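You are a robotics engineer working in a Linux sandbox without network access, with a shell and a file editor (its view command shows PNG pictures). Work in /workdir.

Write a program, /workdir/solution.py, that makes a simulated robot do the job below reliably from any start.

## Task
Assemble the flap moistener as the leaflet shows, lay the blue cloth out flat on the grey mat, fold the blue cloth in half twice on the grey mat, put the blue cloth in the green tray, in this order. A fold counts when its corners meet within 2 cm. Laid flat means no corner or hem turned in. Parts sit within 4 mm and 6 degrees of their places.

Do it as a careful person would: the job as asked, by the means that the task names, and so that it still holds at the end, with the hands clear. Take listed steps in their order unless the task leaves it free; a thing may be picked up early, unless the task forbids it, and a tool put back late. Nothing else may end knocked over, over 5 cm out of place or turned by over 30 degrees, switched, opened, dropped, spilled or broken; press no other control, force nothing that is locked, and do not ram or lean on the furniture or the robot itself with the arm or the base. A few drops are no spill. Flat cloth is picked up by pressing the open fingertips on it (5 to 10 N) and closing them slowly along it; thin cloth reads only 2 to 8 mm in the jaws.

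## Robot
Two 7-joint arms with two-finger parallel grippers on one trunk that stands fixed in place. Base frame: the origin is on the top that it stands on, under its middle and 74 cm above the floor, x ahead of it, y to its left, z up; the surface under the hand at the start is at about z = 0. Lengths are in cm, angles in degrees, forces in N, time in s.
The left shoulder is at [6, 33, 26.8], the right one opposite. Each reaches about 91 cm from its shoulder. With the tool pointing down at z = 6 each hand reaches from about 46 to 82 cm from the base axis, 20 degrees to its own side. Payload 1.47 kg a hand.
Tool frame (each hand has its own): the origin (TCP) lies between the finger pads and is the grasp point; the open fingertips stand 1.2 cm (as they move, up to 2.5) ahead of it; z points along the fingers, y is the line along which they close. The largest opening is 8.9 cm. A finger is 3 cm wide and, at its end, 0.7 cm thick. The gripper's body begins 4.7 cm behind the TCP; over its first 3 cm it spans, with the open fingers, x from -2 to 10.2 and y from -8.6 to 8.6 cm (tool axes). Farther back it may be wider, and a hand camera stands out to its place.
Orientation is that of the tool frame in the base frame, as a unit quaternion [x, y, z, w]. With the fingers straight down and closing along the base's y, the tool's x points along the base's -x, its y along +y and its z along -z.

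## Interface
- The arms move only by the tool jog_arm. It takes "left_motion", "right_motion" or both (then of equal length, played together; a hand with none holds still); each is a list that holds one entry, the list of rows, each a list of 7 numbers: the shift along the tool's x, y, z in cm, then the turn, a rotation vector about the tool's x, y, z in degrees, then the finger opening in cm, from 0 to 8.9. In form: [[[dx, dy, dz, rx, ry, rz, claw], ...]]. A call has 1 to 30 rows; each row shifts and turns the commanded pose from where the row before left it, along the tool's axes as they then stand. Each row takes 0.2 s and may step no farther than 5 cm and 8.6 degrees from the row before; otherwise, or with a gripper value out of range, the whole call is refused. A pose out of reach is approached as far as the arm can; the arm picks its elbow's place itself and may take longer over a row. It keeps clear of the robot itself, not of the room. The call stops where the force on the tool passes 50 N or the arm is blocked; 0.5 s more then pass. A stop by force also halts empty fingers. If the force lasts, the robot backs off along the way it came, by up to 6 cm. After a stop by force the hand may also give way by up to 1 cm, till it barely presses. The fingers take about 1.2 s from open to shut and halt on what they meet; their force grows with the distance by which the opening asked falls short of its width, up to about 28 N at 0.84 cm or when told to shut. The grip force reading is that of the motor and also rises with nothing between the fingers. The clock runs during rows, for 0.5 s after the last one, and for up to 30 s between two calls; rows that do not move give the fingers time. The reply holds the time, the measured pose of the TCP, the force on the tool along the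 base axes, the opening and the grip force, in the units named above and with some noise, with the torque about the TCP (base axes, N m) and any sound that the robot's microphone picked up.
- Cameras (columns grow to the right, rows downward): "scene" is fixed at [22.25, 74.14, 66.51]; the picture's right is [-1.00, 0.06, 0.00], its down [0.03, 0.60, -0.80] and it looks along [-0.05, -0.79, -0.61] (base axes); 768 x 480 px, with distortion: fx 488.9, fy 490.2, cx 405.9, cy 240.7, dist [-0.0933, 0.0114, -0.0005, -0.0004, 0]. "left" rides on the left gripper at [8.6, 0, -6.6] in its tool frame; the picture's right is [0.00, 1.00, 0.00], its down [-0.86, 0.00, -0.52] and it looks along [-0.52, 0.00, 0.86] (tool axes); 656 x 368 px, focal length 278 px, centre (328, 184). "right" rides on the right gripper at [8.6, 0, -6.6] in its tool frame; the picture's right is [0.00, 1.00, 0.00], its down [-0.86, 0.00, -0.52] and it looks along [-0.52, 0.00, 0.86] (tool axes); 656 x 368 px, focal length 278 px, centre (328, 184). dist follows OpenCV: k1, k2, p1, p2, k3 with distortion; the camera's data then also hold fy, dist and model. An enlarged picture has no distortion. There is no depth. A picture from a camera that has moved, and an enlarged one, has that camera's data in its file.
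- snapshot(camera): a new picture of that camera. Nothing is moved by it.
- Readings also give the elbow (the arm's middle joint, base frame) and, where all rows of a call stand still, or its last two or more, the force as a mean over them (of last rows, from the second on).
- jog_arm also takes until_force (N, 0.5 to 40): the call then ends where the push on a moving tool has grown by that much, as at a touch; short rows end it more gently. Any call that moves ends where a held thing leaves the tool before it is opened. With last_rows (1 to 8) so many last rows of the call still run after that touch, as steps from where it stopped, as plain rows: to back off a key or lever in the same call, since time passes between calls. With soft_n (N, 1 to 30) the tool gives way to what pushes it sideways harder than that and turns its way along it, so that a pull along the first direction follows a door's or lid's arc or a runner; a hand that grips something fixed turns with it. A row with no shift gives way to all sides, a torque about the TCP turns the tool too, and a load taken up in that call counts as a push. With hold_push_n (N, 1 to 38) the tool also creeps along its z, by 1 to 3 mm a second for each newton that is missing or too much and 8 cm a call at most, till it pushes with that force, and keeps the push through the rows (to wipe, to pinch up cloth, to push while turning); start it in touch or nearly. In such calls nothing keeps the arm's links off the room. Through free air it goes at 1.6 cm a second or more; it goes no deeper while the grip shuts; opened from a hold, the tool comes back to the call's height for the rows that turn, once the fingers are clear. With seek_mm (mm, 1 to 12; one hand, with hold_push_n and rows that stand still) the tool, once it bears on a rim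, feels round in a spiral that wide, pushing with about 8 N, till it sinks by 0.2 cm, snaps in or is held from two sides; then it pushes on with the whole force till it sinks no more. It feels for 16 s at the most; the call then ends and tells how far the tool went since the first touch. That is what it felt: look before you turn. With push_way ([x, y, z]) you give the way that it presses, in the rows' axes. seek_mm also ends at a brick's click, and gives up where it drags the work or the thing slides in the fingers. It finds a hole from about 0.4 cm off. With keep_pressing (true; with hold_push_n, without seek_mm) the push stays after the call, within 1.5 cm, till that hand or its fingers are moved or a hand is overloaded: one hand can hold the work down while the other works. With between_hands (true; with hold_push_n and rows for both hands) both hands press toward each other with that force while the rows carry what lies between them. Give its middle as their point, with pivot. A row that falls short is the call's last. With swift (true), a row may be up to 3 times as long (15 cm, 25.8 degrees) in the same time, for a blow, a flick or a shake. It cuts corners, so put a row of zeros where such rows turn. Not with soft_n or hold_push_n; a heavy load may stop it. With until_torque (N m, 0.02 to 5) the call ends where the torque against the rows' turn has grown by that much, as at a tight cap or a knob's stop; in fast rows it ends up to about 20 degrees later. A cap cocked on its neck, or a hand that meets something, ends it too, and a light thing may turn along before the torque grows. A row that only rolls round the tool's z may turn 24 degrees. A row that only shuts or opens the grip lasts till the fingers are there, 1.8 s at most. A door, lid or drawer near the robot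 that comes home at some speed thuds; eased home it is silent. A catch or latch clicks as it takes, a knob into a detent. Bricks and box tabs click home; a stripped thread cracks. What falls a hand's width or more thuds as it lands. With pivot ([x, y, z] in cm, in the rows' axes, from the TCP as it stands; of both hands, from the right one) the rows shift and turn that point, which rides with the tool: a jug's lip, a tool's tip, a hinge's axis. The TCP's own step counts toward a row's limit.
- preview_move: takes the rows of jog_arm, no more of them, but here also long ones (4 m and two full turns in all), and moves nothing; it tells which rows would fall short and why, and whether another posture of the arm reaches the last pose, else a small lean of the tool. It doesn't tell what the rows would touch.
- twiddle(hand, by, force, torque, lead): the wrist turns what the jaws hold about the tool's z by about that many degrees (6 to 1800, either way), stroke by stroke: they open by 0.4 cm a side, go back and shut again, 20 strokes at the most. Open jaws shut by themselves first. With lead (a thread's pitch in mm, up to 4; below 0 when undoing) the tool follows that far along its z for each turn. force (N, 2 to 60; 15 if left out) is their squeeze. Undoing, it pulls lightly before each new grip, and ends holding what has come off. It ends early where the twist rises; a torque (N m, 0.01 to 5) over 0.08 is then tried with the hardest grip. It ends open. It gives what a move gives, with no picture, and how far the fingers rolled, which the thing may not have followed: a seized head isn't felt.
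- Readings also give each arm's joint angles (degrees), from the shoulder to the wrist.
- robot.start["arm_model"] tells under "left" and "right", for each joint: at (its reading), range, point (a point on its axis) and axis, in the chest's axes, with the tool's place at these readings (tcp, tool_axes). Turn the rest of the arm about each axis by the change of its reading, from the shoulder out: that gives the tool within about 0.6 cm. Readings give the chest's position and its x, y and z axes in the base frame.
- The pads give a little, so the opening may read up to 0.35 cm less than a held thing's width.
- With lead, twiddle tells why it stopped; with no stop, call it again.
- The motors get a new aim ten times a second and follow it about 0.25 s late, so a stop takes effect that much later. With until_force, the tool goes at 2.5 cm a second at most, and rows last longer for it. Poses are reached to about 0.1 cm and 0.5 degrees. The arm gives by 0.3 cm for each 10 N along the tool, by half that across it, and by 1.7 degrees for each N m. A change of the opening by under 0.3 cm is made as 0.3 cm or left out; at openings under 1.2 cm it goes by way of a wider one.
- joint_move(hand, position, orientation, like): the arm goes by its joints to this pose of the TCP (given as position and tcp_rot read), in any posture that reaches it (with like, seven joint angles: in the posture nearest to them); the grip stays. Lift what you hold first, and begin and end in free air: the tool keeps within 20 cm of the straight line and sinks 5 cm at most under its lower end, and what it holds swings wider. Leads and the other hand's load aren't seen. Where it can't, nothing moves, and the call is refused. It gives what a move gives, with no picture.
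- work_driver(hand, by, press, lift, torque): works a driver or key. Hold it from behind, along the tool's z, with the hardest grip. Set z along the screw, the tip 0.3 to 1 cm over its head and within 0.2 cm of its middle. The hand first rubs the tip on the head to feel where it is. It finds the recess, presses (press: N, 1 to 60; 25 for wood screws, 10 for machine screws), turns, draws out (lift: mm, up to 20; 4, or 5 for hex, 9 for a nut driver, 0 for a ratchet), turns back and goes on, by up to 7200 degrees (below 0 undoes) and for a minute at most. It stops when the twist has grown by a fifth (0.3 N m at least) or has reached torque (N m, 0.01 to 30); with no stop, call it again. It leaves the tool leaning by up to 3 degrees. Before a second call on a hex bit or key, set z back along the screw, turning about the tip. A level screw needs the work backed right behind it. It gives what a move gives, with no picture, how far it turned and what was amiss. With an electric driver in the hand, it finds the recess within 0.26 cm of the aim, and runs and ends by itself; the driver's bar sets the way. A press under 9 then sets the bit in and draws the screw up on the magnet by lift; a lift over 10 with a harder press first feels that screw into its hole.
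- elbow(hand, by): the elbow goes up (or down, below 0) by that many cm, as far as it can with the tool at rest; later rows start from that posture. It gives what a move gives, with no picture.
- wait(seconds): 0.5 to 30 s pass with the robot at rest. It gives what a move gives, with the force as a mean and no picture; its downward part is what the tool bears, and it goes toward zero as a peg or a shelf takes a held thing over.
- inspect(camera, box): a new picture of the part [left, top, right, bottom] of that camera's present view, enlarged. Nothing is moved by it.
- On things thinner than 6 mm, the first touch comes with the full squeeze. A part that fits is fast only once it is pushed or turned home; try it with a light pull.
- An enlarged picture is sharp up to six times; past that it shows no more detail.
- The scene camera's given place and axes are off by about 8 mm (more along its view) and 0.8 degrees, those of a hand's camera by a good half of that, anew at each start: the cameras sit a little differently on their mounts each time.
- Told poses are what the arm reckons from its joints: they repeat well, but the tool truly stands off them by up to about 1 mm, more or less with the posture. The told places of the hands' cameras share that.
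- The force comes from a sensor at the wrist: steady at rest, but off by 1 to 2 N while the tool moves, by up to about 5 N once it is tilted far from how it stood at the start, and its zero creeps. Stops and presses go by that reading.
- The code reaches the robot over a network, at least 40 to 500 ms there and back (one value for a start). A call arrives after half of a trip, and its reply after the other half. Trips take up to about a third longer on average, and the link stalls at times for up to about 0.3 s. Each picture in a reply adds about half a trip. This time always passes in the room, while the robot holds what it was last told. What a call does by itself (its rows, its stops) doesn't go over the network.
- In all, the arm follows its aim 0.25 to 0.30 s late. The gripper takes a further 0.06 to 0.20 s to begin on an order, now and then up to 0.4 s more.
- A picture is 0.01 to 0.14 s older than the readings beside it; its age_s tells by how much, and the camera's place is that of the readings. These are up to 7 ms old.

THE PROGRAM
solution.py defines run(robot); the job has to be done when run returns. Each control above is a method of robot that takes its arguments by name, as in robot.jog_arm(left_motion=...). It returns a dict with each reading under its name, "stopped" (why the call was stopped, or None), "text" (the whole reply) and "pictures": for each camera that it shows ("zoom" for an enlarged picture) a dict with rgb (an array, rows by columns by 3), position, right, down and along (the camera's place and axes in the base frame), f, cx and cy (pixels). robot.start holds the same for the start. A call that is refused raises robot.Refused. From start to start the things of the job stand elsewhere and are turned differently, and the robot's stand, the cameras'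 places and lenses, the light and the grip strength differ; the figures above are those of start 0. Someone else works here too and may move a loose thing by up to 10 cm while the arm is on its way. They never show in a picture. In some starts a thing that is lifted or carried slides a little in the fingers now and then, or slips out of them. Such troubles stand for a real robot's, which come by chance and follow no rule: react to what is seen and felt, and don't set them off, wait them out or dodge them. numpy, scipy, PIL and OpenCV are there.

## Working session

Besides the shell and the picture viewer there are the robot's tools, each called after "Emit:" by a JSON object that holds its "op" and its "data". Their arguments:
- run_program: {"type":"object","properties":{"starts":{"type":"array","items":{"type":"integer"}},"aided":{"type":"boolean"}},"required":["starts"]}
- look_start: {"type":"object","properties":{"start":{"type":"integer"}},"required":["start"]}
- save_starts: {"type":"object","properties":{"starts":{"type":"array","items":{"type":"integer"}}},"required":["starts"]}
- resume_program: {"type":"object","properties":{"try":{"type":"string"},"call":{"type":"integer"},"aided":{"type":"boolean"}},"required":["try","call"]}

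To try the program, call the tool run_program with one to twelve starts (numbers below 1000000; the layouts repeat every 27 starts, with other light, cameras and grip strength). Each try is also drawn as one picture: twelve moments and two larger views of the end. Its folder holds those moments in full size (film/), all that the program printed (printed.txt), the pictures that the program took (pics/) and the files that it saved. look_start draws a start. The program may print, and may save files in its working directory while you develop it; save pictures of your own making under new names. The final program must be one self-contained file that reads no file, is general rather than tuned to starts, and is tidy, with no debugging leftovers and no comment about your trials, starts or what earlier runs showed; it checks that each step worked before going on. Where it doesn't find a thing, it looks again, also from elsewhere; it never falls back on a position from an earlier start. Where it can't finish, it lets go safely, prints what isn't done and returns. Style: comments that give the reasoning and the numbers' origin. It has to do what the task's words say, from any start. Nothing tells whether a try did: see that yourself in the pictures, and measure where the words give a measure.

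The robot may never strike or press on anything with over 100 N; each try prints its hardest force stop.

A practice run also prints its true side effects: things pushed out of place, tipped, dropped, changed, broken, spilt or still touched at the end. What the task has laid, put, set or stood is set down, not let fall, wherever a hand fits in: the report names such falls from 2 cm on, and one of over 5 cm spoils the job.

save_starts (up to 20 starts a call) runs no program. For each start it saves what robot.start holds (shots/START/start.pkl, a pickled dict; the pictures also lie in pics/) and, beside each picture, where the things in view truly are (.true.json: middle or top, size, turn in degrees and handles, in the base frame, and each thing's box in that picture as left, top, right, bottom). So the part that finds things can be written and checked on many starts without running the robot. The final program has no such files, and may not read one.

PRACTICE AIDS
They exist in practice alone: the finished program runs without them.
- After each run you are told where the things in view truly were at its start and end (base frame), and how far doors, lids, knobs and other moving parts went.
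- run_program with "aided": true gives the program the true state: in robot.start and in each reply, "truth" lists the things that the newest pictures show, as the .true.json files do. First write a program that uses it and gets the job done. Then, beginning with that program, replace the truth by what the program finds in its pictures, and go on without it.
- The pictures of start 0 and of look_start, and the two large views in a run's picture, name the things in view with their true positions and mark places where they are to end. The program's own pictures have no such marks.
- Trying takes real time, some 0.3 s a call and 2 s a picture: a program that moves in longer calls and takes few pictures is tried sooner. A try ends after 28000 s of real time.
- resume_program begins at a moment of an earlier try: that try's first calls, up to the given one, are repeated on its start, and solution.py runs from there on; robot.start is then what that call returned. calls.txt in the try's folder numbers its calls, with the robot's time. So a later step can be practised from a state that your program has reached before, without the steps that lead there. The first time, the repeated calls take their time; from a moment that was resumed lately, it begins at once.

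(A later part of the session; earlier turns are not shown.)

```bash
cd /workdir; cat src/a_head.py src/c_robot.py src/g_pair.py
```

```text
"""Assemble the flap moistener, lay the blue cloth flat, fold it twice and put it in the tray.

Lengths are in cm, angles in degrees and forces in N, all in the robot's base frame.
"""
import itertools

import cv2
import numpy as np
from scipy import ndimage, optimize
from scipy.spatial.transform import Rotation

UP = np.array([0.0, 0.0, 1.0])
HANDS = ("left", "right")


class Trouble(Exception):
    """A step did not go as planned; the caller looks again and tries anew, or gives up."""


# ---------------------------------------------------------------------------------------------
# Small geometry
# ---------------------------------------------------------------------------------------------

def unit(v):
    v = np.asarray(v, float)
    return v / max(np.linalg.norm(v), 1e-9)


def dist(a, b):
    return float(np.linalg.norm(np.asarray(a, float) - np.asarray(b, float)))


def wrap(angle, period=360.0):
    return (angle + period / 2) % period - period / 2


def heading(v):
    return float(np.degrees(np.arctan2(v[1], v[0])))


def way(angle):
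    """The level unit vector with this heading."""
    return np.array([np.cos(np.radians(angle)), np.sin(np.radians(angle))])


def at(xy, z):
    return np.array([xy[0], xy[1], z], float)


def turn(axis, angle):
    """The matrix of a turn about a unit axis."""
    x, y, z = axis
    k = np.array([[0, -z, y], [z, 0, -x], [-y, x, 0]])
    angle = np.radians(angle)
    return np.eye(3) + np.sin(angle) * k + (1 - np.cos(angle)) * k @ k


def rotvec(matrix):
    return Rotation.from_matrix(matrix).as_rotvec(degrees=True)


def from_rotvec(vector):
    return Rotation.from_rotvec(vector, degrees=True).as_matrix()


def hand_down(side, pitch=0.0, roll=0.0):
    """Tool axes with the fingers down and the hand's camera standing out toward heading `side`.

    A positive pitch swings the fingertips toward the camera's side, a positive roll swings
    them toward the tool's -y.
    """
    flip = np.diag([1.0, -1.0, -1.0])
    return turn(UP, side) @ flip @ turn((0, 1, 0), pitch) @ turn((1, 0, 0), roll)


def side_of(r):
    """The heading toward which the camera of a hand with these axes stands out."""
    return heading(r[:2, 0] + np.array([-r[1, 1], r[0, 1]]))


class Box:
    """An upright box that the arms keep away from."""

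    def __init__(self, xy, yaw, length, width, top, bottom=0.0):
        self.centre = at(xy, (top + bottom) / 2)
        self.axes = turn(UP, yaw)
        self.half = np.array([length, width, top - bottom]) / 2

    def distance(self, points):
        d = np.abs((points - self.centre) @ self.axes) - self.half
        return np.linalg.norm(np.maximum(d, 0), axis=1) + np.minimum(d.max(axis=1), 0)

    def corners(self):
        signs = np.array(list(itertools.product((-1, 1), repeat=3)))
        return self.centre + (signs * self.half) @ self.axes.T


class Wall:
    """The half space beyond an upright plane."""

    def __init__(self, xy, normal):
        self.xy, self.normal = np.asarray(xy, float), unit(normal)

    def distance(self, points):
        return (self.xy - points[:, :2]) @ self.normal


class Board(Box):
    """A box whose front (its own -y side) leans back from the foot: the leaflet on its stand."""

    LEAN = 29.6      # measured on the leaflet's print

    def distance(self, points):
        local = (points - self.centre) @ self.axes + self.half
        front = local[:, 2] * np.sin(np.radians(self.LEAN)) - local[:, 1] * np.cos(
            np.radians(self.LEAN))
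        return np.maximum(super().distance(points), front)


class Rig:
    """Both arms, with what is known of the things round them."""

    def __init__(self, robot):
        self.robot = robot
        self.arms = {name: Arm(name, robot.start) for name in HANDS}
        self.obstacles = {}

    def other(self, arm):
        return self.arms["left" if arm.name == "right" else "right"]

    # ---- clearance ----

    def clearance(self, arm, q, opening, skip=(), other=None, load=None):
        """The least gap of the arm in posture q to the room, the mast, itself and `other`.

        `other` holds the other arm's spheres and `load` those of a held thing, in tool axes.
        Gaps to the robot count 1 cm less, as its own guard keeps about that margin.
        """
        if q is None:
            return -99.0
        links, body, fingers = arm.spheres(q, opening)
        hand = np.vstack([body, fingers])
        if load is not None:
            p, r = arm.chain(q)[:2]
            hand = np.vstack([hand, np.c_[load[:, :3] @ r.T + p, load[:, 3]]])
        moving = np.vstack([links[arm.link_of >= 2], hand])
        least = min(gap(moving, MAST), gap(hand, links[arm.link_of <= 3]),
                    gap(links[arm.link_of == 6], links[arm.link_of <= 2]) + 1.0) - 1.0
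        if other is not None:
            least = min(least, gap(moving, other) - 1.0)
        least = min(least, float((body[:, 2] - body[:, 3]).min()) + 1.0)
        for name, thing in self.obstacles.items():
            if name not in skip:
                least = min(least, float((thing.distance(moving[:, :3]) - moving[:, 3]).min()))
        return least

    def bulk(self, arm, q=None, opening=None):
        """All of an arm's spheres, as it stands or in posture q, for the other arm to keep off.

        The guard stops an arm about 2 cm sooner before the other's base and shoulder.
        """
        links, body, fingers = arm.spheres(arm.q if q is None else q,
                                           arm.claw if opening is None else opening)
        links[arm.link_of <= 2, 3] += 2.0
        return np.vstack([links, body, fingers])

    def trunk(self, arm):
        """The part of bulk() that stays where it is in any posture."""
        return arm.shape[arm.link_of <= 1] + (0, 0, 0, 2.0)

    def best_posture(self, arm, p, r, opening, skip=(), other=None, enough=2.5):
        """(clearance, posture) for a pose; the elbow swings aside only where that gains room."""
        best = (-99.0, None)
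        for swing in (0, 30, -30, 55, -55):
            q = arm.posture(p, r, swing)
            room = self.clearance(arm, q, opening, skip, other)
            room = min(room, enough) - abs(swing) / 40 if swing else room
            if room > best[0]:
                best = (room, q)
            if best[0] >= enough - abs(swing) / 40 or (q is None and dist(p[:2], arm.base) > 30):
                break
        return best

    # ---- calls ----

    def take(self, reply):
        for arm in self.arms.values():
            arm.read(reply)
        return reply

    def jog(self, paths, **options):
        """Lead one or both hands through {arm: [(position, axes, opening), ...]}.

        Returns why the robot stopped, or None; raises Trouble where an arm fell short.
        """
        count = max(len(path) for path in paths.values())
        for first in range(0, count, 30):
            motions = {}
            for arm, path in paths.items():
                rows = []
                for index in range(first, min(first + 30, count)):
                    p, r, claw = path[min(index, len(path) - 1)]
                    rows.append([*(arm.aim_r.T @ (p - arm.aim_p)).tolist(),
                                 *rotvec(arm.aim_r.T @ r).tolist(), float(claw)])
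                    arm.aim_p, arm.aim_r, arm.claw = p, r, claw
                motions[arm.name + "_motion"] = [rows]
            reply = self.take(self.robot.jog_arm(**motions, **options))
            short = "out of reach" in reply["text"]
            for arm in paths:
                astray = dist(arm.aim_p, arm.p) > 0.7
                if short or astray or reply["stopped"] or "hold_push_n" in options:
                    arm.aim_p, arm.aim_r = arm.p, arm.r
            if reply["stopped"]:
                return reply["stopped"]
            if short and any(dist(arm.p, path[min(first + 29, len(path) - 1)][0]) > 0.7
                             for arm, path in paths.items()):
                raise Trouble("an arm cannot reach its aim")
        return None

    @staticmethod
    def line(start, end, step=4.0, count=None):
        """Poses along the straight way between two (position, axes, opening)."""
        (p0, r0, c0), (p1, r1, c1) = start, end
        swing = rotvec(r0.T @ r1)
        count = count or int(max(1, np.ceil(dist(p0, p1) / step),
                                 np.ceil(np.linalg.norm(swing) / 8.0)))
        return [(p0 + (np.asarray(p1) - p0) * s, r0 @ from_rotvec(swing * s), c0 + (c1 - c0) * s)
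                for s in np.arange(1, count + 1) / count]

    def move(self, arm, p=None, r=None, claw=None, step=4.0, **options):
        """Go straight to a pose; what is left out stays as it is."""
        claw = arm.claw if claw is None else claw
        end = (arm.aim_p if p is None else np.asarray(p, float),
               arm.aim_r if r is None else r, claw)
        return self.jog({arm: self.line((arm.aim_p, arm.aim_r, claw), end, step)}, **options)

    def move_both(self, stations, step=3.0, **options):
        """Lead hands in step through stations, each {arm: (position, axes, opening)}."""
        now = {arm: (arm.aim_p, arm.aim_r, arm.claw) for arm in stations[0]}
        paths = {arm: [] for arm in now}
        for station in stations:
            count = max(len(self.line(now[arm], station[arm], step)) for arm in now)
            for arm in now:
                paths[arm] += self.line(now[arm], station[arm], count=count)
            now = station
        return self.jog(paths, **options)

    def settle(self, arm, p, r, within=0.03):
        """Trim the pose until the joints report it: a plain move may end 1 mm and 0.5 deg off."""
        for _ in range(3):
            if dist(arm.p, p) < within and np.linalg.norm(rotvec(arm.r.T @ r)) < 0.3:
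                break
            arm.aim_p, arm.aim_r = arm.p, arm.r
            self.move(arm, p, r)

    def repose(self, arm, q):
        """Bring the arm into posture q by its joints."""
        p, r = arm.chain(q)[:2]
        try:
            self.take(self.robot.joint_move(
                hand=arm.name, position=p.tolist(), like=q.tolist(),
                orientation=Rotation.from_matrix(r).as_quat().tolist()))
        except self.robot.Refused as refusal:
            raise Trouble(f"the {arm.name} arm cannot change its posture: {refusal}") from None
        arm.aim_p, arm.aim_r = (p, r) if dist(p, arm.p) < 0.5 else (arm.p, arm.r)

    # ---- ways through the room ----

    def sweep(self, arm, q0, q1):
        """Postures from q0 to q1, so close together that each is one row from the last."""
        count = 1
        while True:
            qs = np.linspace(q0, q1, count + 1)
            poses = [arm.chain(q)[:2] for q in qs]
            worst = max(max(dist(a[0], b[0]) / 4.2, np.linalg.norm(rotvec(a[1].T @ b[1])) / 7.8)
                        for a, b in zip(poses, poses[1:]))
            if worst <= 1:
                return list(qs[1:])
            count = max(count + 1, int(count * worst))

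    def climb(self, arm, q, height, drift):
        """Postures that take the tool up to this height, or None.

        Close to the robot it also drifts forward, out from under the shoulders.
        """
        p, r = arm.chain(q)[:2]
        top, qs = at(p[:2] + (drift * (p[0] < 22), 0), max(height, p[2])), [q]
        if dist(p, top) > 0.2:
            for point in np.linspace(p, top, int(np.ceil(dist(p, top) / 4)) + 1)[1:]:
                qs.append(arm.follow(point, r, qs[-1]))
                if qs[-1] is None:
                    return None
        return qs

    def route(self, arm, goal, opening, other, skip=(), load=None):
        """Postures of the lowest safe way, up, across by the joints and down; or None."""
        def room(q):
            return self.clearance(arm, q, opening, skip, other, load)

        start = arm.follow(arm.aim_p, arm.aim_r, arm.q)
        start = arm.q if start is None else start
        # Close to its ends the way may be as tight as they are.
        at_start, at_goal = min(room(start) - 0.5, 2.0), min(room(goal) - 0.5, 2.0)
        low = min(arm.p[2], arm.chain(goal)[0][2])
        best, heights = (-1.2, None), [h for h in (7, 9, 11, 14, 18, 24, 31, 38, 45) if h > low + 1]
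        for drift, height in itertools.product((0, 12), [low] + heights):
            rise, fall = (self.climb(arm, q, height, drift) for q in (start, goal))
            if rise is None or fall is None:
                continue
            upright = min(min(map(room, rise)) - at_start, min(map(room, fall)) - at_goal)
            for across in self.crossings(arm, rise[-1], fall[-1]):
                if min(arm.chain(q)[0][2] for q in across) < min(height - 1.0, 14):
                    continue
                spare = min(upright, min(map(room, across)) - max(min(at_start, at_goal), 1.0))
                if spare > best[0]:
                    best = (spare, rise[1:] + across + fall[-2::-1])
                if spare >= 0:
                    return best[1]
        return best[1]

    def crossings(self, arm, q0, q1):
        """Ways between two postures: direct, then bowed outward round the mast or the base."""
        middle = (q0 + q1) / 2
        p, r = arm.chain(middle)[:2]
        p[2] = max(p[2], min(arm.chain(q)[0][2] for q in (q0, q1)))
        out = at(unit(p[:2] - arm.base), 0)
        for shift in (0 * out, 6 * out, -6 * out, 12 * out, np.array([12.0, 0, 0])):
            via = arm.follow(p + shift, r, middle)
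            if via is not None:
                yield self.sweep(arm, q0, via) + self.sweep(arm, via, q1)

    def fixed_bulk(self, arm):
        """The spheres of an arm that others must go round: an idle arm makes way but its base."""
        return self.bulk(arm) if arm.busy else self.trunk(arm)

    def make_way(self, arm, spheres):
        """Swing an idle arm aside, unless it is well clear of these spheres already."""
        def aside(q, enough):
            """The shoulder cannot get far, but its bulge can be turned away."""
            _, shoulder, rest = np.split(self.bulk(arm, q), np.searchsorted(arm.link_of, (2, 3)))
            return min(gap(rest, spheres), enough) + 3 * min(gap(shoulder[1:], spheres) - 2, 0)

        if arm.busy or aside(arm.q, 8) == 8:
            return
        other, parks = self.bulk(self.other(arm)), []
        for bearing, radius in itertools.product(range(-135, 136, 15), (30, 40)):
            pose = at(arm.base + radius * way(bearing), 36), hand_down(bearing)
            q = arm.posture(*pose)
            if self.clearance(arm, q, FULL_OPEN, (), other) > 3:
                parks.append((aside(q, 12) - np.abs(q - arm.q)[:4].max() / 30, q, pose))
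        for _, q, pose in sorted(parks, key=lambda park: -park[0])[:6]:
            postures = self.route(arm, q, arm.opening, other)
            if postures is not None:
                return self.drive(arm, postures, (*pose, arm.claw))
        raise Trouble(f"the {arm.name} arm cannot make way")

    def travel(self, arm, p, r, claw=None, skip=(), load=None, also_clear=None):
        """Take the hand to a pose anywhere, round the known obstacles and the other arm."""
        claw = arm.claw if claw is None else claw
        p, widest, other = np.asarray(p, float), max(claw, arm.opening), self.other(arm)
        goal = self.best_posture(arm, p, r, claw, skip, self.fixed_bulk(other))[1]
        postures = None if goal is None else self.route(
            arm, goal, widest, self.fixed_bulk(other), skip, load)
        if postures is not None and not other.busy:
            swept = [self.bulk(arm, q, widest) for q in postures[::-2]]
            self.make_way(other, np.vstack(swept + ([] if also_clear is None else [also_clear])))
            postures = self.route(arm, goal, widest, self.bulk(other), skip, load)
        if postures is None:
            raise Trouble(f"the {arm.name} arm has no free way to {np.round(p)}")
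        self.drive(arm, postures, (p, r, claw))

    def drive(self, arm, postures, end):
        path = [(*arm.chain(q)[:2], end[2]) for q in postures[:-1]] + [end]
        path = [pose for a, b in zip([(arm.aim_p, arm.aim_r, end[2])] + path, path)
                for pose in self.line(a, b, 4.8)]
        stopped = self.jog({arm: path})
        if stopped:
            raise Trouble(stopped)
        # The robot picks the elbow's place itself; bring it back where it has wandered.
        if abs(arm.q[2] - postures[-1][2]) > 28 and arm.p[2] > 12 and not arm.busy:
            try:
                self.repose(arm, postures[-1])
            except Trouble:
                pass

    def withdraw(self, arm, height=12.0):
        """Take a hand up and out of a tight place, by short steps toward more room."""
        other = self.bulk(self.other(arm))
        steps = [3 * UP] + [at(way(angle) * 3, rise) for rise in (3, 0) for angle in range(0, 360, 45)]

        def room(p):
            return min(self.clearance(arm, arm.follow(p, arm.r, arm.q), arm.claw, (), other), 2.0)

        for _ in range(10):
            if arm.p[2] > height and room(arm.p) > 1:
                return
            step = max(steps, key=lambda step: room(arm.p + step) + step[2] / 5)
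            try:
                self.move(arm, arm.p + step, arm.r, until_force=8)
            except Trouble:
                steps = [other_step for other_step in steps if other_step is not step]

    # ---- looking ----

    def look(self, arm, points=None):
        """A view from this hand's camera; enlarged to these points, if any are given."""
        if points is None:
            picture = self.robot.snapshot(camera=arm.name)["pictures"][arm.name]
        else:
            box = arm.frame_round(points)
            picture = self.robot.inspect(camera=arm.name, box=box)["pictures"]["zoom"]
        own, other = arm.spheres(arm.q, arm.opening)[0][arm.link_of <= 4], self.other(arm)
        view = View(picture, arm, np.vstack([MAST, own, *other.spheres(other.q, other.opening)]))
        if "leaflet" in self.obstacles:
            hide_leaflet(view, self.obstacles["leaflet"])
        return view

    def look_down(self, points, distance, enlarge=False, not_from=None):
        """Take an idle hand to where its camera shows these points well, and return its view."""
        middle, options = np.mean(points, axis=0), []
        for arm in [arm for arm in self.arms.values() if not arm.busy]:
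            other = self.fixed_bulk(self.other(arm))
            for side, tilt in itertools.product(range(0, 360, 30), (0, 12, 24)):
                # The fingers fill the foot of the picture, so the points go 7 degrees higher up.
                r = hand_down(side, CAMERA_LEAN - 7 - tilt)
                eye = middle - distance * (r @ turn((0, 1, 0), 7 - CAMERA_LEAN))[:, 2]
                p = eye - r @ CAMERA_AT
                q = arm.posture(p, r)
                room = self.clearance(arm, q, FULL_OPEN, (), other)
                if room < 1.5 or (not_from is not None and dist(eye, not_from) < distance / 4):
                    continue
                sight = np.vstack([beads(eye + (x - eye) * 0.3, x + UP * 2, 1.5) for x in points])
                robot = np.vstack([MAST, other, self.bulk(arm, q)[:np.sum(arm.link_of <= 4)]])
                score = (min(room, 3) + min(gap(sight, robot), 0) - tilt / 20
                         - np.abs(q - arm.q).max() / 80 - max(abs(q[6]) - 110, 0) / 30)
                options.append((score, arm, p, r, sight))
        for _, arm, p, r, sight in sorted(options, key=lambda option: -option[0])[:4]:
            try:
                self.travel(arm, p, r, FULL_OPEN, also_clear=sight)
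                return self.look(arm, points if enlarge else None)
            except Trouble:
                continue
        raise Trouble(f"no hand gets a view of {np.round(middle)}")


# ---------------------------------------------------------------------------------------------
# Fitting the arms to ways of the fingertips
# ---------------------------------------------------------------------------------------------

LEANS = [np.zeros(2)] + [size * way(angle) for size in (14, 28) for angle in range(0, 360, 45)]
LEAST_ROOM = 0.3         # no pose with less clearance is used
NO_WAY = (-99.0, None)


def tip_pose(tip, side, opening, lean=(0.0, 0.0)):
    """(position, axes, opening) with the fingertips at `tip` and the wrist leaning by `lean`.

    The height is that of their lowest edge: a pad is 3 cm wide and 0.7 cm thick.
    """
    r = from_rotvec([-lean[1], lean[0], 0.0]) @ hand_down(side)
    rise = 1.5 * abs(r[2, 0]) + (opening / 2 + 0.7) * abs(r[2, 1])
    return np.asarray(tip, float) + UP * rise - r[:, 2] * tip_lead(opening), r, opening


class Spot:
    """Where a hand's fingertips are to be, with the heading of its camera and its opening."""

    def __init__(self, xy, z, side, opening=0.0, lean=(0.0, 0.0)):
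        self.tip, self.side, self.opening, self.lean = at(xy, z), side, opening, np.array(lean)
        self.key = tuple(np.round(np.r_[self.tip, side % 360, opening, lean], 1))

    def leans(self):
        """On the top, both fingertips have to touch: the hand may lean only along the pads."""
        return LEANS if self.tip[2] > 0 else [s * way(self.side) for s in (0, 10, -10, 20, -20)]

    def cost(self, lean):
        return np.linalg.norm(lean) / (50 if self.tip[2] > 0 else 15)

    def pose(self, lean):
        """A pad that leans touches the top with its edge, so that edge goes to the place."""
        shift = at(unit(lean), 0) * -0.8 * (self.tip[2] <= 0)
        return tip_pose(self.tip + shift, self.side, self.opening, self.lean + lean)


class Planner:
    """Fits one or two arms to a row of stations {arm: Spot}, leaning the hands only if need be."""

    def __init__(self, rig):
        self.rig, self.known = rig, {}

    def option(self, arm, spot, lean):
        """(clearance, pose, posture, spheres) of one arm, were the other out of its way."""
        key = (arm.name, spot.key, *np.round(lean))
            rig, pose = self.rig, spot.pose(lean)
            q = arm.posture(pose[0], pose[1])
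            room = rig.clearance(arm, q, spot.opening, (), rig.trunk(rig.other(arm)))
            self.known[key] = (room, pose, q, None if q is None else rig.bulk(arm, q, spot.opening))

    def fit(self, arm, spot, other=None):
        """(score, pose, posture, spheres) of the least leaning option that has room."""
        best = (-99.0, None, None, None)
        for lean in spot.leans():
            if best[0] >= 2.0 - spot.cost(lean):
                break
            room, pose, q, bulk = self.option(arm, spot, lean)
            if room > LEAST_ROOM and other is not None:
                room = min(room, gap(bulk, other) - 1.0)
            if room > LEAST_ROOM:
                score = min(room, 2.0) - spot.cost(lean) - max(abs(q[6]) - 125, 0) / 30
                best = max(best, (score, pose, q, bulk), key=lambda fit: fit[0])
        return best

    def plan(self, stations, floor=-1.0):
        """(score, poses): the least clearance, less a little for leaning; NO_WAY under `floor`."""
        least, poses, before = 2.0, [], {}
        for station in stations:
            fits = {arm: self.fit(arm, spot) for arm, spot in station.items()}
            if min(fit[0] for fit in fits.values()) < floor:
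                return NO_WAY
            if len(fits) == 2 and gap(*(fit[3] for fit in fits.values())) < 3:
                for arm in list(fits) * 2:
                    others = fits[self.rig.other(arm)][3]
                    fits[arm] = max(self.fit(arm, station[arm], others),
                                    (-98.0, *fits[arm][1:]), key=lambda fit: fit[0])
            least = min(least, *(fit[0] for fit in fits.values()))
            # The wrist cannot roll through its stop between two stations.
            if least < floor or any(abs(fits[arm][2][6] - before[arm][2][6]) > 130 for arm in before):
                return NO_WAY
            before = fits
            poses.append({arm: fit[1] for arm, fit in fits.items()})
        return least, poses

    def passable(self, poses):
        """Whether the arms keep clear on the straight ways between these stations too."""
        rig = self.rig
        for start, end in zip(poses, poses[1:]):
            count = max(len(rig.line(start[arm], end[arm])) for arm in start) // 2 + 1
            ways = {arm: rig.line(start[arm], end[arm], count=count)[:-1] for arm in start}
            for index in range(count - 1):
                qs = {arm: arm.posture(*ways[arm][index][:2]) for arm in start}
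                if any(q is None for q in qs.values()):
                    return False
                for arm, q in qs.items():
                    other = rig.other(arm)
                    spheres = rig.bulk(other, qs[other], 0) if other in qs else rig.trunk(other)
                    if rig.clearance(arm, q, ways[arm][index][2], (), spheres) < 0:
                        return False
        return True
```

```bash
cd /workdir; cat src/f_cloth_see.py; for s in 1 2 13; do echo "=== $s"; cut -c1-220 runs/027_start$s/log.txt | grep -v pinched | head -120; done
```

```text
# ---------------------------------------------------------------------------------------------
# Seeing the cloth
# ---------------------------------------------------------------------------------------------

CLOTH_SIDE = 28.4        # the cloth is square; measured on it lying flat
OUTLINE_STEP = 0.2       # spacing of the points of an outline
CLOTH_BLUE = 0.8         # navy() reads about 1.4 on the cloth and under 0.3 on the mat and the top


def resample(loop, step):
    loop = np.vstack([loop, loop[:1]])
    along = np.r_[0, np.cumsum(np.linalg.norm(np.diff(loop, axis=0), axis=1))]
    marks = np.arange(0, along[-1] - step / 2, step)
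    return np.c_[np.interp(marks, along, loop[:, 0]), np.interp(marks, along, loop[:, 1])]


def area_of(loop):
    x, y = np.asarray(loop).T
    return float(x @ np.roll(y, -1) - y @ np.roll(x, -1)) / 2


def left_of(v):
    return np.stack([-v[..., 1], v[..., 0]], axis=-1)


def line_through(points):
    """(point, unit direction) of the line along these points, from the first toward the last."""
    vx, vy, x, y = cv2.fitLine(np.float32(points), cv2.DIST_L1, 0, 0.001, 0.001).ravel()
    along = np.array([vx, vy], float)
    return np.array([x, y], float), along * np.sign(along @ (points[-1] - points[0]))


def meeting(first, second):
    """Where two lines (point, direction) cross."""
    s = np.linalg.lstsq(np.c_[first[1], -second[1]], second[0] - first[0], rcond=None)[0]
    return first[0] + s[0] * first[1]


def bulge(points):
    """How far a run of points strays from the straight line between its ends."""
    return float(np.abs((points - points[0]) @ left_of(unit(points[-1] - points[0]))).max())


def depth_in(loop, xy):
    """How far a point lies inside a loop (below 0: outside)."""
    return cv2.pointPolygonTest(np.float32(loop), (float(xy[0]), float(xy[1])), True)


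class Corner:
    """A corner of an outline; `legs` are the lengths of straight outline ahead and behind.

    Where its tip is curled, `xy` is where its sides would meet and `cut` is how much is missing.
    """

    def __init__(self, loop, index):
        runs = [loop[(index + sense * np.arange(len(loop) // 2)) % len(loop)] for sense in (1, -1)]
        lines, self.xy = [line_through(run[3:17]) for run in runs], loop[index]
        for first, last, near in ((3, 17, 0.6), (22, 50, 4.5)):
            sides = [line_through(run[first:last]) for run in runs]
            if (max(bulge(run[first:last]) for run in runs) < 0.35
                    and dist(meeting(*sides), loop[index]) < near
                    and (first < 10 or (abs(sides[0][1] @ sides[1][1]) < 0.35
                                        and depth_in(loop, meeting(*sides)) < 0.3))):
                lines, self.xy = sides, meeting(*sides)
        self.index, self.ways = index, [line[1] for line in lines]
        self.cut = max(-depth_in(loop, self.xy), 0.0)
        self.inward = unit(self.ways[0] + self.ways[1])
        self.angle = float(np.degrees(np.arccos(np.clip(self.ways[0] @ self.ways[1], -1, 1))))
        self.legs = [OUTLINE_STEP * next((n for n in range(5, len(run), 3) if bulge(run[:n]) > 0.6),
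                                         len(run)) for run in runs]

    def oddness(self):
        """0 for a right angle, as one of the cloth's own corners makes; 1 when 40 degrees off."""
        return max(abs(self.angle - 90) - 8, 0) / 32


class Outline:
    """The cloth's outline on the top, anticlockwise."""

    def __init__(self, loop):
        self.loop = resample(loop if area_of(loop) > 0 else loop[::-1], OUTLINE_STEP)
        self.area, self.centre = area_of(self.loop), self.loop.mean(axis=0)
        ahead, behind = (np.roll(self.loop, k, axis=0) - self.loop for k in (-10, 10))
        angles = np.degrees(np.arctan2((left_of(ahead) * behind).sum(1), (ahead * behind).sum(1)))
        angles %= 360
        sharpest = ndimage.minimum_filter1d(angles, 17, mode="wrap")
        self.corners = []
        for index in np.flatnonzero((angles == sharpest) & (angles < 145)):
            corner = Corner(self.loop, index)
            if all(dist(corner.xy, other.xy) > 1 for other in self.corners):
                self.corners.append(corner)

    def run(self, first, last):
        """The points from one index on to another."""
        count = len(self.loop)
        return self.loop[(first + np.arange((last - first) % count + 1)) % count]

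    def depth(self, xy):
        return depth_in(self.loop, xy)

    def hems(self):
        """(doubt, corner, corner) for each stretch of the outline that may be a whole hem."""
        found = []
        for first, last in itertools.permutations(self.corners, 2):
            run = np.vstack([first.xy, self.run(first.index, last.index)[22:-22], last.xy])
            length = np.linalg.norm(np.diff(run, axis=0), axis=1).sum()
            if len(run) > 2 and 19 < dist(first.xy, last.xy) < CLOTH_SIDE + 2 and length < CLOTH_SIDE + 6:
                found.append((max(abs(length - CLOTH_SIDE) - 0.6, 0) / 4 + bulge(run) / 6
                              + (first.oddness() + last.oddness()) / 2
                              + (first.cut + last.cut) / 10, first, last))
        return sorted(found, key=lambda hem: hem[0])

    def ends(self):
        """The two points that lie farthest apart, as corners."""
        spans = np.linalg.norm(self.loop[:, None] - self.loop[None], axis=2)
        return [Corner(self.loop, index) for index in np.unravel_index(spans.argmax(), spans.shape)]

    def quad(self):
        """The four corners in which the lines along its four sides meet, anticlockwise."""
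        box = cv2.boxPoints(cv2.minAreaRect(np.float32(self.loop)))
        box = box if area_of(box) > 0 else box[::-1]
        ends = [int(np.argmin(np.linalg.norm(self.loop - corner, axis=1))) for corner in box]
        runs = [self.run(a, b) for a, b in zip(ends, np.roll(ends, -1))]
        if min(map(len, runs)) < 20:
            return np.array(box, float)
        lines = [line_through(run[len(run) // 10:-len(run) // 10]) for run in runs]
        return np.array([meeting(lines[k - 1], lines[k]) for k in range(4)])


def sides_of(quad):
    return np.linalg.norm(np.roll(quad, -1, axis=0) - quad, axis=1)


def trace_cloth(views, centre, reach, level):
    """(outline, whether all of it shows) of the largest blue patch round a point, or (None, False).

    Each place is taken from the first of the views that shows it.
    """
    chart = Chart(centre, reach, reach / 300)
    blue = chart.lay(views[0], navy(views[0]), level)
    for view in views[1:]:
        blue = np.where(np.isnan(blue), chart.lay(view, navy(view), level), blue)
    mask = cv2.morphologyEx(np.uint8(np.nan_to_num(blue) > CLOTH_BLUE), cv2.MORPH_OPEN,
                            np.ones((3, 3), np.uint8))
    contours = cv2.findContours(mask, cv2.RETR_EXTERNAL, cv2.CHAIN_APPROX_NONE)[0]
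    contour = max(contours, key=cv2.contourArea, default=None)
    if contour is None or cv2.contourArea(contour) * chart.step ** 2 < 60:
        return None, False
    columns, rows = contour[:, 0].T
    unseen = ndimage.binary_dilation(np.isnan(blue), iterations=3, border_value=1)
    loop = ndimage.gaussian_filter1d(chart.xy[rows, columns], 1.5, axis=0, mode="wrap")
    return Outline(loop), not unseen[rows, columns].any()
=== 1
variant 1 (2.4, 2.7) 35 (2.6, 2.8)
24 look truth [[20.6, 22.4, 0.1], [25.5, 10.9, 0.2], [22.1, 20.7, 4.4], [19.8, 28.8, 0.1]] 0.22 6.5
24 look area 0.21 long 20 sides [11.01 19.67 10.68 16.06] cut [1.95 3.57 0.55 1.16] over -7.9 hems [np.float64(2.07), np.float64(2.72)] 
29 still_there True [26.    0.85 16.    1.  ] 
32 release l [46.77 36.96  0.76] 11 0.27
34 trail  (4s)
36 look truth [[28.4, 18.2, 0.1], [47.0, 37.9, 1.5], [41.4, 21.4, 0.1], [44.1, 3.8, 0.1]] 0.63 3.5
36 look area 0.64 long 37 sides [27.66 17.78 28.7  31.94] cut [0.75 4.44 0.39 6.02] over 6.8 hems [np.float64(1.31), np.float64(1.39), np.float64(1.45)] 
46 stretch 31.7 [-1.3 -0.8 -0.2] [ 1.5  1.2 -0.3] 
47 release l [41.34 37.34  0.68] 45 0.27 r [19.15 15.03  0.61] 44 0.24
49 spread 34.0 True 
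55 look truth [[36.1, 21.2, 0.3], [49.0, 36.3, 1.0], [42.8, 15.1, 0.1], [20.1, 20.6, 0.1]] 0.38 3.8
55 look area 0.38 long 36 sides [23.46  2.9  20.85 36.33] cut [ 0.89 -2.01  0.41  0.12] over 3.1 hems [np.float64(1.16), np.float64(1.65), np.float64(1.85)] 
61 still_there True [31.    0.81 21.    1.  ] 
70 stretch 21.5 [-0.1 -2.1 -0.5] [0.4 1.8 0.2] 
71 release l [52.33 35.59  0.87] 134 0.21 r [52.17 14.39  0.73] 45 0.24
73 spread 24.0 True (14s)
76 look truth [[26.4, 10.7, 0.1], [27.4, 38.0, 0.9], [54.3, 38.0, 0.7], [52.3, 12.7, 0.1]] 0.96 1.8
76 look area 0.98 long 39 sides [28.63 28.34 27.82 28.47] cut [1.92 0.12 2.02 0.29] over 9.5 hems [0.26, np.float64(0.26), 0.29] 
82 release r [28.22 38.34  0.1 ] 47 8.91
84 stroke [25.73 39.19] 7.0 True 
84 stroke [54.77 10.33] 7.2 False 
87 look truth [[22.7, 14.1, 0.1], [24.8, 41.2, 0.6], [51.5, 40.3, 0.4], [48.8, 14.9, 0.1]] 0.96 1.7
87 look area 0.97 long 39 sides [28.68 29.03 27.98 27.26] cut [0.05 2.45 0.75 0.97] over 6.1 hems [0.23, np.float64(0.26), 0.33] 
91 release l [49.1  14.89  0.38] -138 8.88
93 stroke [51.34 12.15] 8.1 True 
93 stroke [23.41 41.52] 6.5 False 
97 look truth [[22.7, 14.0, 0.1], [24.8, 41.3, 0.6], [51.6, 40.3, 0.4], [48.9, 14.8, 0.1]] 0.98 1.2
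97 look area 0.98 long 39 sides [28.53 28.92 28.06 27.51] cut [0.08 2.13 0.74 1.08] over 6.2 hems [0.23, np.float64(0.24), 0.31] 
102 release l [49.47 14.2   0.35] -139 8.88
104 stroke [51.25 12.  ] 7.5 True 
104 stroke [23.39 41.51] 6.5 False 
107 look truth [[24.0, 12.5, 0.1], [24.7, 40.3, 0.6], [52.1, 39.6, 0.4], [49.5, 14.3, 0.1]] 0.97 1.1
107 look area 0.98 long 39 sides [27.65 28.57 28.34 28.72] cut [0.15 1.84 0.73 1.11] over 6.8 hems [0.17, 0.22, 0.32] 
112 release l [50.35 13.4   0.36] -137 8.85
114 stroke [51.77 11.6 ] 6.9 True 
114 stroke [23.74 41.  ] 6.5 False 
117 look truth [[42.9, 7.6, 0.1], [28.1, 31.3, 0.5], [55.3, 33.1, 0.4], [54.2, 21.6, 0.1]] 0.62 5.2
117 look area 0.62 long 32 sides [31.07 24.83 17.   23.49] cut [3.74 0.88 4.68 2.23] over 14.7 hems [np.float64(0.95), np.float64(1.01), np.float64(1.78)] 
132 stretch 24.4 [-0.1 -1.5 -0.3] [0.3 2.1 0.1] 
133 release l [28.36 37.23  0.95] 44 0.21 r [28.33 12.93  0.92] 134 0.24
135 spread 24.0 True (13s)
138 look truth [[26.6, 11.7, 1.0], [26.9, 38.7, 0.7], [54.5, 39.3, 0.3], [51.9, 13.5, 0.1]] 0.98 1.3
138 look area 0.98 long 40 sides [28.06 28.4  28.47 28.29] cut [0.28 1.84 0.7  1.28] over 9.5 hems [0.21, 0.24, 0.25] 
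143 release l [52.54 12.87  0.05] 44 8.97
145 stroke [54.11 11.2 ] 6.9 True 
149 release l [53.33 38.28  0.4 ] -45 8.88
151 stroke [54.77 39.59] 6.5 True 
151 stroke [26.3  39.88] 6.5 False 
154 look truth [[28.3, 9.3, 0.6], [29.0, 36.7, 0.6], [56.5, 37.0, 0.2], [53.9, 11.3, 0.1]] 0.97 1.1
154 look area 0.99 long 40 sides [28.26 28.01 28.33 29.12] cut [0.37 1.57 0.51 1.42] over 11.2 hems [0.2, 0.23, 0.27] 
154 stroke [56.12  9.21] 6.5 False 
160 release r [29.49 36.3   0.37] 43 8.88
163 stroke [28.19 38.01] 6.5 True 
165 look truth [[28.2, 9.3, 0.6], [28.5, 37.1, 0.5], [56.5, 37.0, 0.1], [53.9, 11.3, 0.1]] 0.97 1.0
165 look area 1.00 long 40 sides [28.28 28.09 28.37 28.92] cut [0.36 1.55 0.55 0.68] over 11.4 hems [0.14, 0.17, 0.27] 
165 stroke [56.13  9.2 ] 6.5 False 
176 stretch 25.8 [-0.1 -1.  -0.1] [0.  1.5 0.1] 
177 release l [28.47 37.82  0.99] -134 0.21 r [28.56 12.49  0.9 ] 135 0.15
179 spread 24.0 True 
182 look truth [[27.5, 12.0, 1.2], [27.0, 38.9, 0.5], [54.5, 40.6, 0.2], [52.8, 14.6, 0.1]] 0.97 1.2
182 look area 0.99 long 40 sides [28.6  28.19 28.2  28.36] cut [1.39 0.26 1.72 0.64] over 9.9 hems [0.23, 0.26, 0.28] 
182 stroke [26.34 40.29] 6.5 False 
187 release l [53.84 14.05  0.36] -132 8.88
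189 stroke [55.17 12.58] 6.6 True 
Traceback (most recent call last):
  File "solution.py", line 2623, in run
    try: f(robot)
         ~^^^^^^^
  File "solution.py", line 2702, in run
    outline = job.lay_flat(); builtins.print('flat')
  File "solution.py", line 2475, in lay_flat
    raise Trouble("the cloth does not lie flat")
<run_path>.Trouble: the cloth does not lie flat

=== 2
variant 2 (3.0, 3.3) 0.0 (2.6, 2.8)
24 look truth [[18.5, 28.2, 0.1], [20.4, 15.8, 0.2], [19.0, 28.8, 5.5], [19.7, 36.5, 0.1]] 0.26 6.1
24 look area 0.26 long 21 sides [17.01 14.36 10.29 25.29] cut [7.61 0.27 0.26 0.21] over -1.4 hems [np.float64(1.28), np.float64(1.79), np.float64(1.91)] 
32 still_there True [20.   0.7 22.   1. ] 
35 release r [40.39 34.59  0.88] 174 0.24
37 trail  (3s)
40 look truth [[24.3, 15.4, 0.3], [41.1, 34.4, 1.4], [31.3, 20.5, 0.1], [19.0, 5.1, 0.1]] 0.59 2.8
40 look area 0.61 long 38 sides [23.72 31.01 17.32 31.08] cut [0.4  6.7  2.83 2.21] over 2.6 hems [0.48, np.float64(0.98), np.float64(2.13)] 
51 stretch 35.2 [-1.4 -1.1 -0.4] [1.7 1.9 0. ] 
52 release l [48.63 46.52  0.58] 44 0.20 r [24.02 21.77  0.51] 44 0.20
54 spread 34.0 True (15s)
57 look truth [[45.7, 26.5, 0.1], [50.8, 47.2, 0.9], [48.5, 20.6, 0.1], [22.8, 24.5, 2.1]] 0.56 3.1
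57 look area 0.56 long 38 sides [29.15 33.86 29.54 17.2 ] cut [3.49 0.25 6.84 0.18] over 7.7 hems [np.float64(0.39), np.float64(0.51), np.float64(2.29)] 
68 stretch 22.8 [-0.2 -1.8 -0.5] [0.2 1.7 0.1] 
69 release l [52.25 41.26  0.53] 135 0.24 r [52.12 18.69  0.49] 44 0.15
71 spread 24.0 True (12s)
74 look truth [[26.9, 45.1, 0.1], [53.6, 42.3, 0.9], [53.8, 16.6, 0.1], [27.1, 17.6, 0.1]] 0.98 1.5
74 look area 0.98 long 39 sides [28.18 27.67 27.99 29.06] cut [1.1  0.85 2.01 0.31] over 9.6 hems [0.16, np.float64(0.19), 0.24] 
78 release r [27.52 17.56  0.35] 134 8.87
80 stroke [26.04 16.17] 6.5 True 
85 release l [52.98 18.07  0.42] -135 8.93
87 stroke [54.21 16.51] 6.5 True 
91 release l [53.13 42.28  0.38] -45 8.87
93 stroke [54.94 44.17] 7.2 True 
97 look truth [[26.9, 45.1, 0.1], [54.8, 43.6, 0.9], [54.3, 16.1, 0.1], [26.9, 17.4, 0.1]] 1.0 1.1
97 look area 1.00 long 40 sides [28.41 28.31 28.14 28.86] cut [1.01 0.45 0.9  0.2 ] over 9.8 hems [0.14, 0.14, 0.19] 
101 release r [27.16 17.52  0.4 ] 133 8.87
103 stroke [25.9  16.31] 6.5 True 
107 release l [53.87 43.01  0.38] -46 8.93
109 stroke [55.17 44.43] 6.5 True 
112 look truth [[27.0, 45.1, 0.1], [55.0, 43.8, 0.9], [54.3, 16.0, 0.1], [26.9, 17.4, 0.1]] 1.0 1.1
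112 look area 1.00 long 40 sides [28.3  28.37 28.36 28.73] cut [1.   0.38 0.85 0.16] over 10.0 hems [0.14, 0.15, 0.21] 
116 release r [27.33 17.9   0.32] 133 8.87
118 stroke [25.92 16.39] 6.5 True 
120 look truth [[27.0, 45.1, 0.1], [55.0, 43.8, 0.9], [54.3, 16.0, 0.1], [26.3, 16.9, 0.1]] 1.0 0.9
120 look area 1.00 long 40 sides [28.4  28.26 28.24 28.69] cut [0.77 0.38 0.83 0.11] over 10.0 hems [0.12, 0.13, 0.16] 
126 release r [23.31 29.4   0.15] 3 8.87
129 slide [40.48 30.56] -> [31.32 29.98 89.89] 
131 look truth [[17.7, 44.5, 0.1], [45.7, 43.6, 0.9], [45.7, 16.0, 0.1], [17.7, 16.2, 0.1]] 1.0 0.9
131 look area 1.01 long 40 sides [28.66 28.44 28.49 28.46] cut [0.7  0.57 0.95 0.1 ] over 0.9 hems [np.float64(0.15), 0.16, 0.2] 
141 release l [43.49 41.98  0.8 ] -45 0.20 r [20.1  41.72  0.73] 43 0.20
146 look truth [[18.3, 43.8, 0.1], [46.2, 44.2, 0.9], [43.5, 43.4, 2.4], [19.8, 41.7, 1.1]] 0.51 2.4
146 look area 0.50 long 31 sides [14.44 28.33 14.14 28.04] cut [0.04 0.38 0.17 0.94] over 1.4 hems [0.07, 0.13] 
  ## fold1 D 3.2 (in 0.1 as 0.0 z 0.9) (in 2.5 as -1.3 z 2.4)
  ## fold1 D 2.8 (in 0.7 as 0.1 z 0.1) (in 3.3 as -0.3 z 1.1)
151 release l [44.26 42.62  0.45] -45 8.93
153 stroke [46.22 44.26] 7.0 True 
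153 stroke [17.74 44.26] 7.0 False 
156 look truth [[18.3, 43.8, 0.1], [46.4, 44.3, 0.9], [45.4, 44.6, 2.1], [19.8, 41.7, 1.1]] 0.51 2.1
156 look area 0.50 long 32 sides [14.4  28.58 14.13 28.08] cut [0.08 0.33 0.04 0.73] over 1.7 hems [0.04, 0.13] 
  ## stroked D 1.6 (in -0.2 as 0.1 z 0.9) (in 0.3 as -0.8 z 2.1)
  ## stroked D 2.8 (in 0.7 as 0.1 z 0.1) (in 3.3 as -0.3 z 1.1)
163 release l [21.22 37.71  1.4 ] -87 0.24
168 look truth [[18.4, 43.8, 0.1], [36.0, 45.4, 0.4], [17.0, 42.2, 0.1], [20.0, 41.4, 0.5]] 0.33 3.1
168 look area 0.32 long 26 sides [14.19 14.01 15.34 21.27] cut [0.86 0.21 0.44 0.2 ] over -2.1 hems [np.float64(1.98), 2.72, np.float64(2.86)] 
  ## fold2 D 19.3 xy 19.3 [0.1 0.4 0.1 0.5]
Traceback (most recent call last):
  File "solution.py", line 2623, in run
    try: f(robot)
         ~^^^^^^^
  File "solution.py", line 2708, in run
    job.to_tray(outline, (a, b), tray); outline = job.look(20, 30, 1.1); corners('tray'); builtins.print('done')
    ~~~~~~~~~~~^^^^^^^^^^^^^^^^^^^^^^^
  File "solution.py", line 2569, in to_tray
    raise Trouble("no hand can take the cloth to the tray")
<run_path>.Trouble: no hand can take the cloth to the tray

=== 13
variant 13 (3.0, 3.3) 35 (2.6, 2.8)
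24 look truth [[21.4, 24.4, 0.4], [24.5, 12.3, 0.2], [22.0, 21.9, 4.5], [22.3, 32.1, 0.1]] 0.22 6.5
24 look area 0.22 long 20 sides [13.92 20.23  8.21 16.43] cut [2.77 4.81 0.37 0.47] over -6.4 hems [np.float64(1.29), np.float64(3.05)] 
32 release l [46.63 37.65  0.71] 2 0.23
34 trail  (5s)
38 look truth [[34.1, 18.3, 0.5], [47.4, 38.5, 1.6], [37.0, 26.7, 0.1], [28.7, 6.6, 0.1]] 0.6 2.9
38 look area 0.61 long 38 sides [24.29 35.9  13.74 30.98] cut [0.37 7.44 0.19 3.19] over 6.0 hems [np.float64(0.76), np.float64(1.92)] 
53 stretch 32.7 [-1.1 -1.6 -0.4] [ 1.4  1.3 -0.2] 
54 release l [44.68 40.66  0.93] -134 0.29 r [21.75 17.76  0.62] 44 0.29
56 spread 34.0 True 
59 look truth [[44.6, 18.7, 0.1], [43.3, 41.9, 0.3], [45.4, 17.5, 0.5], [19.7, 17.4, 2.5]] 0.45 2.8
59 look area 0.46 long 36 sides [21.46  4.52 26.2  41.21] cut [ 1.17 -0.75 -1.21  4.09] over 4.0 hems [0.54, np.float64(0.71)] 
66 still_there True [32.    0.53 19.    1.  ] 
74 stretch 21.5 [-0.9 -0.5  0.1] [ 1.3 -0.1 -0.8] 
75 release l [44.76  4.03  0.67] 44 0.20 r [23.55  4.27  0.47] -44 0.20
78 spread 24.0 True (3s)
82 look truth [[26.2, 26.2, 0.3], [44.8, 25.5, 0.1], [46.4, 2.2, 0.1], [24.2, 1.9, 0.9]] 0.73 3.2
82 look area 0.74 long 35 sides [24.69 22.95 26.33 24.67] cut [ 0.63 -0.67  1.43  1.67] over 2.2 hems [np.float64(0.77), np.float64(0.8), np.float64(0.92)] 
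82 spread 24.0 False (31s)
93 stretch 22.2 [ 0.7 -1.7  0.7] [0.1 1.9 0. ] 
94 release l [46.15 27.02  0.55] -45 0.23 r [46.15  5.06  0.58] 44 0.20
96 spread 24.0 True 
99 look truth [[20.4, 29.6, 0.3], [46.8, 29.5, 0.1], [48.6, 3.8, 0.1], [21.2, 1.8, 0.6]] 0.96 1.3
99 look area 0.99 long 39 sides [28.83 28.16 28.04 28.83] cut [0.78 0.45 0.92 2.03] over 3.8 hems [0.19, np.float64(0.2), np.float64(0.56)] 
104 release r [21.27 28.67  0.4 ] 47 8.87
106 stroke [19.82 30.01] 6.5 True 
110 release r [47.72  4.67  0.38] 47 8.87
112 stroke [49.09  3.28] 6.5 True 
117 release l [46.67 29.58  0.34] -47 8.87
119 stroke [48.62 31.31] 7.3 True 
125 look truth [[25.2, 35.3, 0.3], [51.9, 33.7, 0.1], [52.1, 7.0, 0.1], [23.8, 7.5, 0.6]] 0.98 1.1
125 look area 1.00 long 41 sides [28.44 28.1  28.19 28.83] cut [0.46 0.15 1.04 0.65] over 7.6 hems [0.09, np.float64(0.2), 0.23] 
129 release l [51.7  33.8   0.35] -46 8.93
131 stroke [52.92 35.17] 6.5 True 
134 look truth [[25.7, 35.8, 0.3], [53.6, 34.8, 0.1], [52.1, 7.0, 0.1], [23.9, 8.0, 0.6]] 0.99 0.9
134 look area 1.00 long 41 sides [28.32 28.12 28.28 28.97] cut [0.5  0.17 0.37 0.68] over 8.3 hems [0.15, 0.16, np.float64(0.21)] 
139 release l [21.53  8.98  0.15] -143 8.87
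141 slide [38.7  21.35] -> [31.29 16.04 89.99] 
144 look truth [[18.5, 30.4, 0.3], [46.4, 29.5, 0.1], [45.1, 1.7, 0.1], [16.7, 2.6, 0.5]] 0.98 1.0
144 look area 1.01 long 41 sides [28.7  28.25 28.37 28.73] cut [0.47 0.14 0.52 0.65] over 1.1 hems [0.12, 0.15, 0.22] 
149 release r [18.86 17.    0.2 ] 175 8.93
151 slide [31.57 15.89] -> [31.29 16.04 89.99] 
153 look truth [[18.3, 30.2, 0.3], [46.3, 29.5, 0.1], [45.1, 1.7, 0.1], [16.7, 2.6, 0.5]] 0.98 1.1
153 look area 1.01 long 41 sides [28.62 28.32 28.57 28.43] cut [0.39 0.16 0.58 0.65] over 1.1 hems [0.12, 0.15, 0.17] 
157 release r [20.55 20.14  0.16] -21 8.93
159 slide [31.57 15.85] -> [31.29 16.04 89.99] 
162 look truth [[18.2, 30.2, 0.3], [46.2, 29.5, 0.1], [45.1, 1.7, 0.1], [16.7, 2.5, 0.5]] 0.98 1.1
162 look area 1.01 long 41 sides [28.77 28.25 28.62 28.5 ] cut [0.49 0.16 0.55 0.64] over 1.0 hems [0.09, 0.15, 0.15] 
169 still_there True [25.    0.68 19.    1.  ] 
172 release l [42.81  4.    1.03] 44 0.20 r [18.88  4.13  0.92] -47 0.16
178 look truth [[19.0, 1.9, 0.8], [44.9, 3.6, 1.5], [45.0, 0.2, 0.1], [16.6, 2.3, 0.6]] 0.51 1.7
178 look area 0.52 long 32 sides [29.14 14.91 28.75 13.84] cut [ 0.3   0.43  0.4  -0.05] over 1.5 hems [0.05, np.float64(0.37)] 
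  ## fold1 D 3.7 (in -0.9 as 1.2 z 0.1) (in 1.6 as -1.1 z 1.5)
  ## fold1 D 2.4 (in 0.3 as 0.1 z 0.6) (in 1.8 as -1.9 z 0.8)
183 release l [43.46  3.39  0.41] -136 8.87
185 stroke [45.18  1.68] 7.0 True 
189 release l [18.27  3.67  0.38] -46 8.87
191 stroke [16.41  2.04] 7.0 True 
193 look truth [[19.1, 1.8, 0.7], [45.9, 2.9, 1.2], [45.0, 0.1, 0.1], [16.7, 2.2, 0.6]] 0.52 1.5
193 look area 0.52 long 32 sides [29.25 15.04 28.72 13.81] cut [ 0.25  0.76  0.48 -0.09] over 1.4 hems [0.07, np.float64(0.33)] 
  ## stroked D 3.1 (in 0.4 as -1.4 z 1.2) (in -1.0 as 1.2 z 0.1)
  ## stroked D 2.4 (in 0.3 as -0.1 z 0.6) (in 1.8 as -2.0 z 0.7)
203 release l [43.42  7.11  0.92] -91 0.29
207 look truth [[46.9, 3.2, 0.7], [46.6, 3.0, 0.6], [45.4, 0.4, 0.1], [26.9, 0.2, 0.2]] 0.33 3.5
207 look area 0.33 long 27 sides [21.42 14.47 14.03 16.81] cut [0.36 1.13 0.23 0.16] over 1.4 hems [2.1, np.float64(2.69), np.float64(3.16)] 
  ## fold2 D 20.2 xy 20.2 [0.7 0.6 0.1 0.2]
220 release r [ 29.11 -47.56   1.32] -90 0.20
Traceback (most recent call last):
  File "solution.py", line 2623, in run
    try: f(robot)
         ~^^^^^^^
  File "solution.py", line 2708, in run
    job.to_tray(outline, (a, b), tray); outline = job.look(20, 30, 1.1); corners('tray'); builtins.print('done')
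    ~~~~~~~~~~~^^^^^^^^^^^^^^^^^^^^^^^
  File "solution.py", line 2576, in to_tray
    self.release([arm])
    ~~~~~~~~~~~~^^^^^^^
  File "solution.py", line 2666, in _release
    log(SPY[0].n, 'release', *['%s %s %d %.2f' % (x.name[0], x.tips(), side_of(x.r), x.opening) for x in a[0]]); _rel(s, *a)
                                                                                                                 ~~~~^^^^^^^
  File "solution.py", line 2103, in release
    rig.move_both([back] + [{arm: (*away[arm][:2], arm.claw) for arm in arms}] * bool(away), 4.0)
                                    ~~~~^^^^^
TypeError: 'NoneType' object is not subscriptable
```

```bash
cd /workdir/dev; cat outs.py; python3 outs.py 6 0.6 027_start2:131,146,156,168 027_start13:162,178,193,207; ls ../runs/027_start13 ../runs/027_start13/film
```

```text
from tops import *
# outs.py cols scale run:n,n | run (all) : ortho views of the cloth looks, with outline and true corners
ims=[];lab=[]
for a in sys.argv[3:]:
    run,_,ns=a.partition(':'); run='/workdir/runs/'+[d for d in sorted(os.listdir('/workdir/runs')) if d.endswith(run) or d==run][-1]; O={}
    f=open(run+'/outs.pkl','rb')
    while True:
        try: o=pickle.load(f); O[o['n']]=o
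        except EOFError: break
    rig,vs,_=load(run,1,9999,pickle.load(open(run+'/mounts.pkl','rb'))) if 0 else (None,None,None)
    rb=type('R',(),{})(); rb.start=pickle.load(open('/workdir/shots/1/start.pkl','rb')); rig=Rig(rb); M=pickle.load(open(run+'/mounts.pkl','rb'))
    for d in pics(run):
        if d['n'] in O and (not ns or str(d['n']) in ns.split(',')):
            o=O[d['n']]; h=d['tag']; rig.take(d['read']); rig.arms[h].mount[:]=M[h]; v=View(d['pic'],rig.arms[h],[])
            H=float(os.environ.get('H',20)); im,P=ortho(v,(o['loop'].min(0)+o['loop'].max(0))/2,int(H),int(160/H)); im=(255*(im/255.)**0.7).astype(np.uint8)
            for c,ang in o['corners']: cv2.circle(im,P(c),2,(0,255,0),-1)
            for i,k in enumerate((o['truth'] or {}).get('own_corners',[])): cv2.circle(im,P(k),5,(0,0,255),1); cv2.putText(im,str(i),(P(k)[0]+6,P(k)[1]),0,0.4,(0,255,255),1)
            ims.append(im); lab.append('%s:%d'%(run.split('start')[1],d['n']))
mont(ims,int(sys.argv[1]),'/workdir/view/a.png',float(sys.argv[2]),lab)
../runs/027_start13:
calls.txt
film
film.png
fits.pkl
log.txt
mat.pkl
mounts.pkl
outs.pkl
pics
pics.pkl
printed.txt
room.pkl
solution.py
spy.txt

../runs/027_start13/film:
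00_0s.png
01_24s.png
02_72s.png
03_104s.png
04_126s.png
05_158s.png
06_188s.png
07_266s.png
08_314s.png
09_393s.png
10_465s.png
11_549s.png
```

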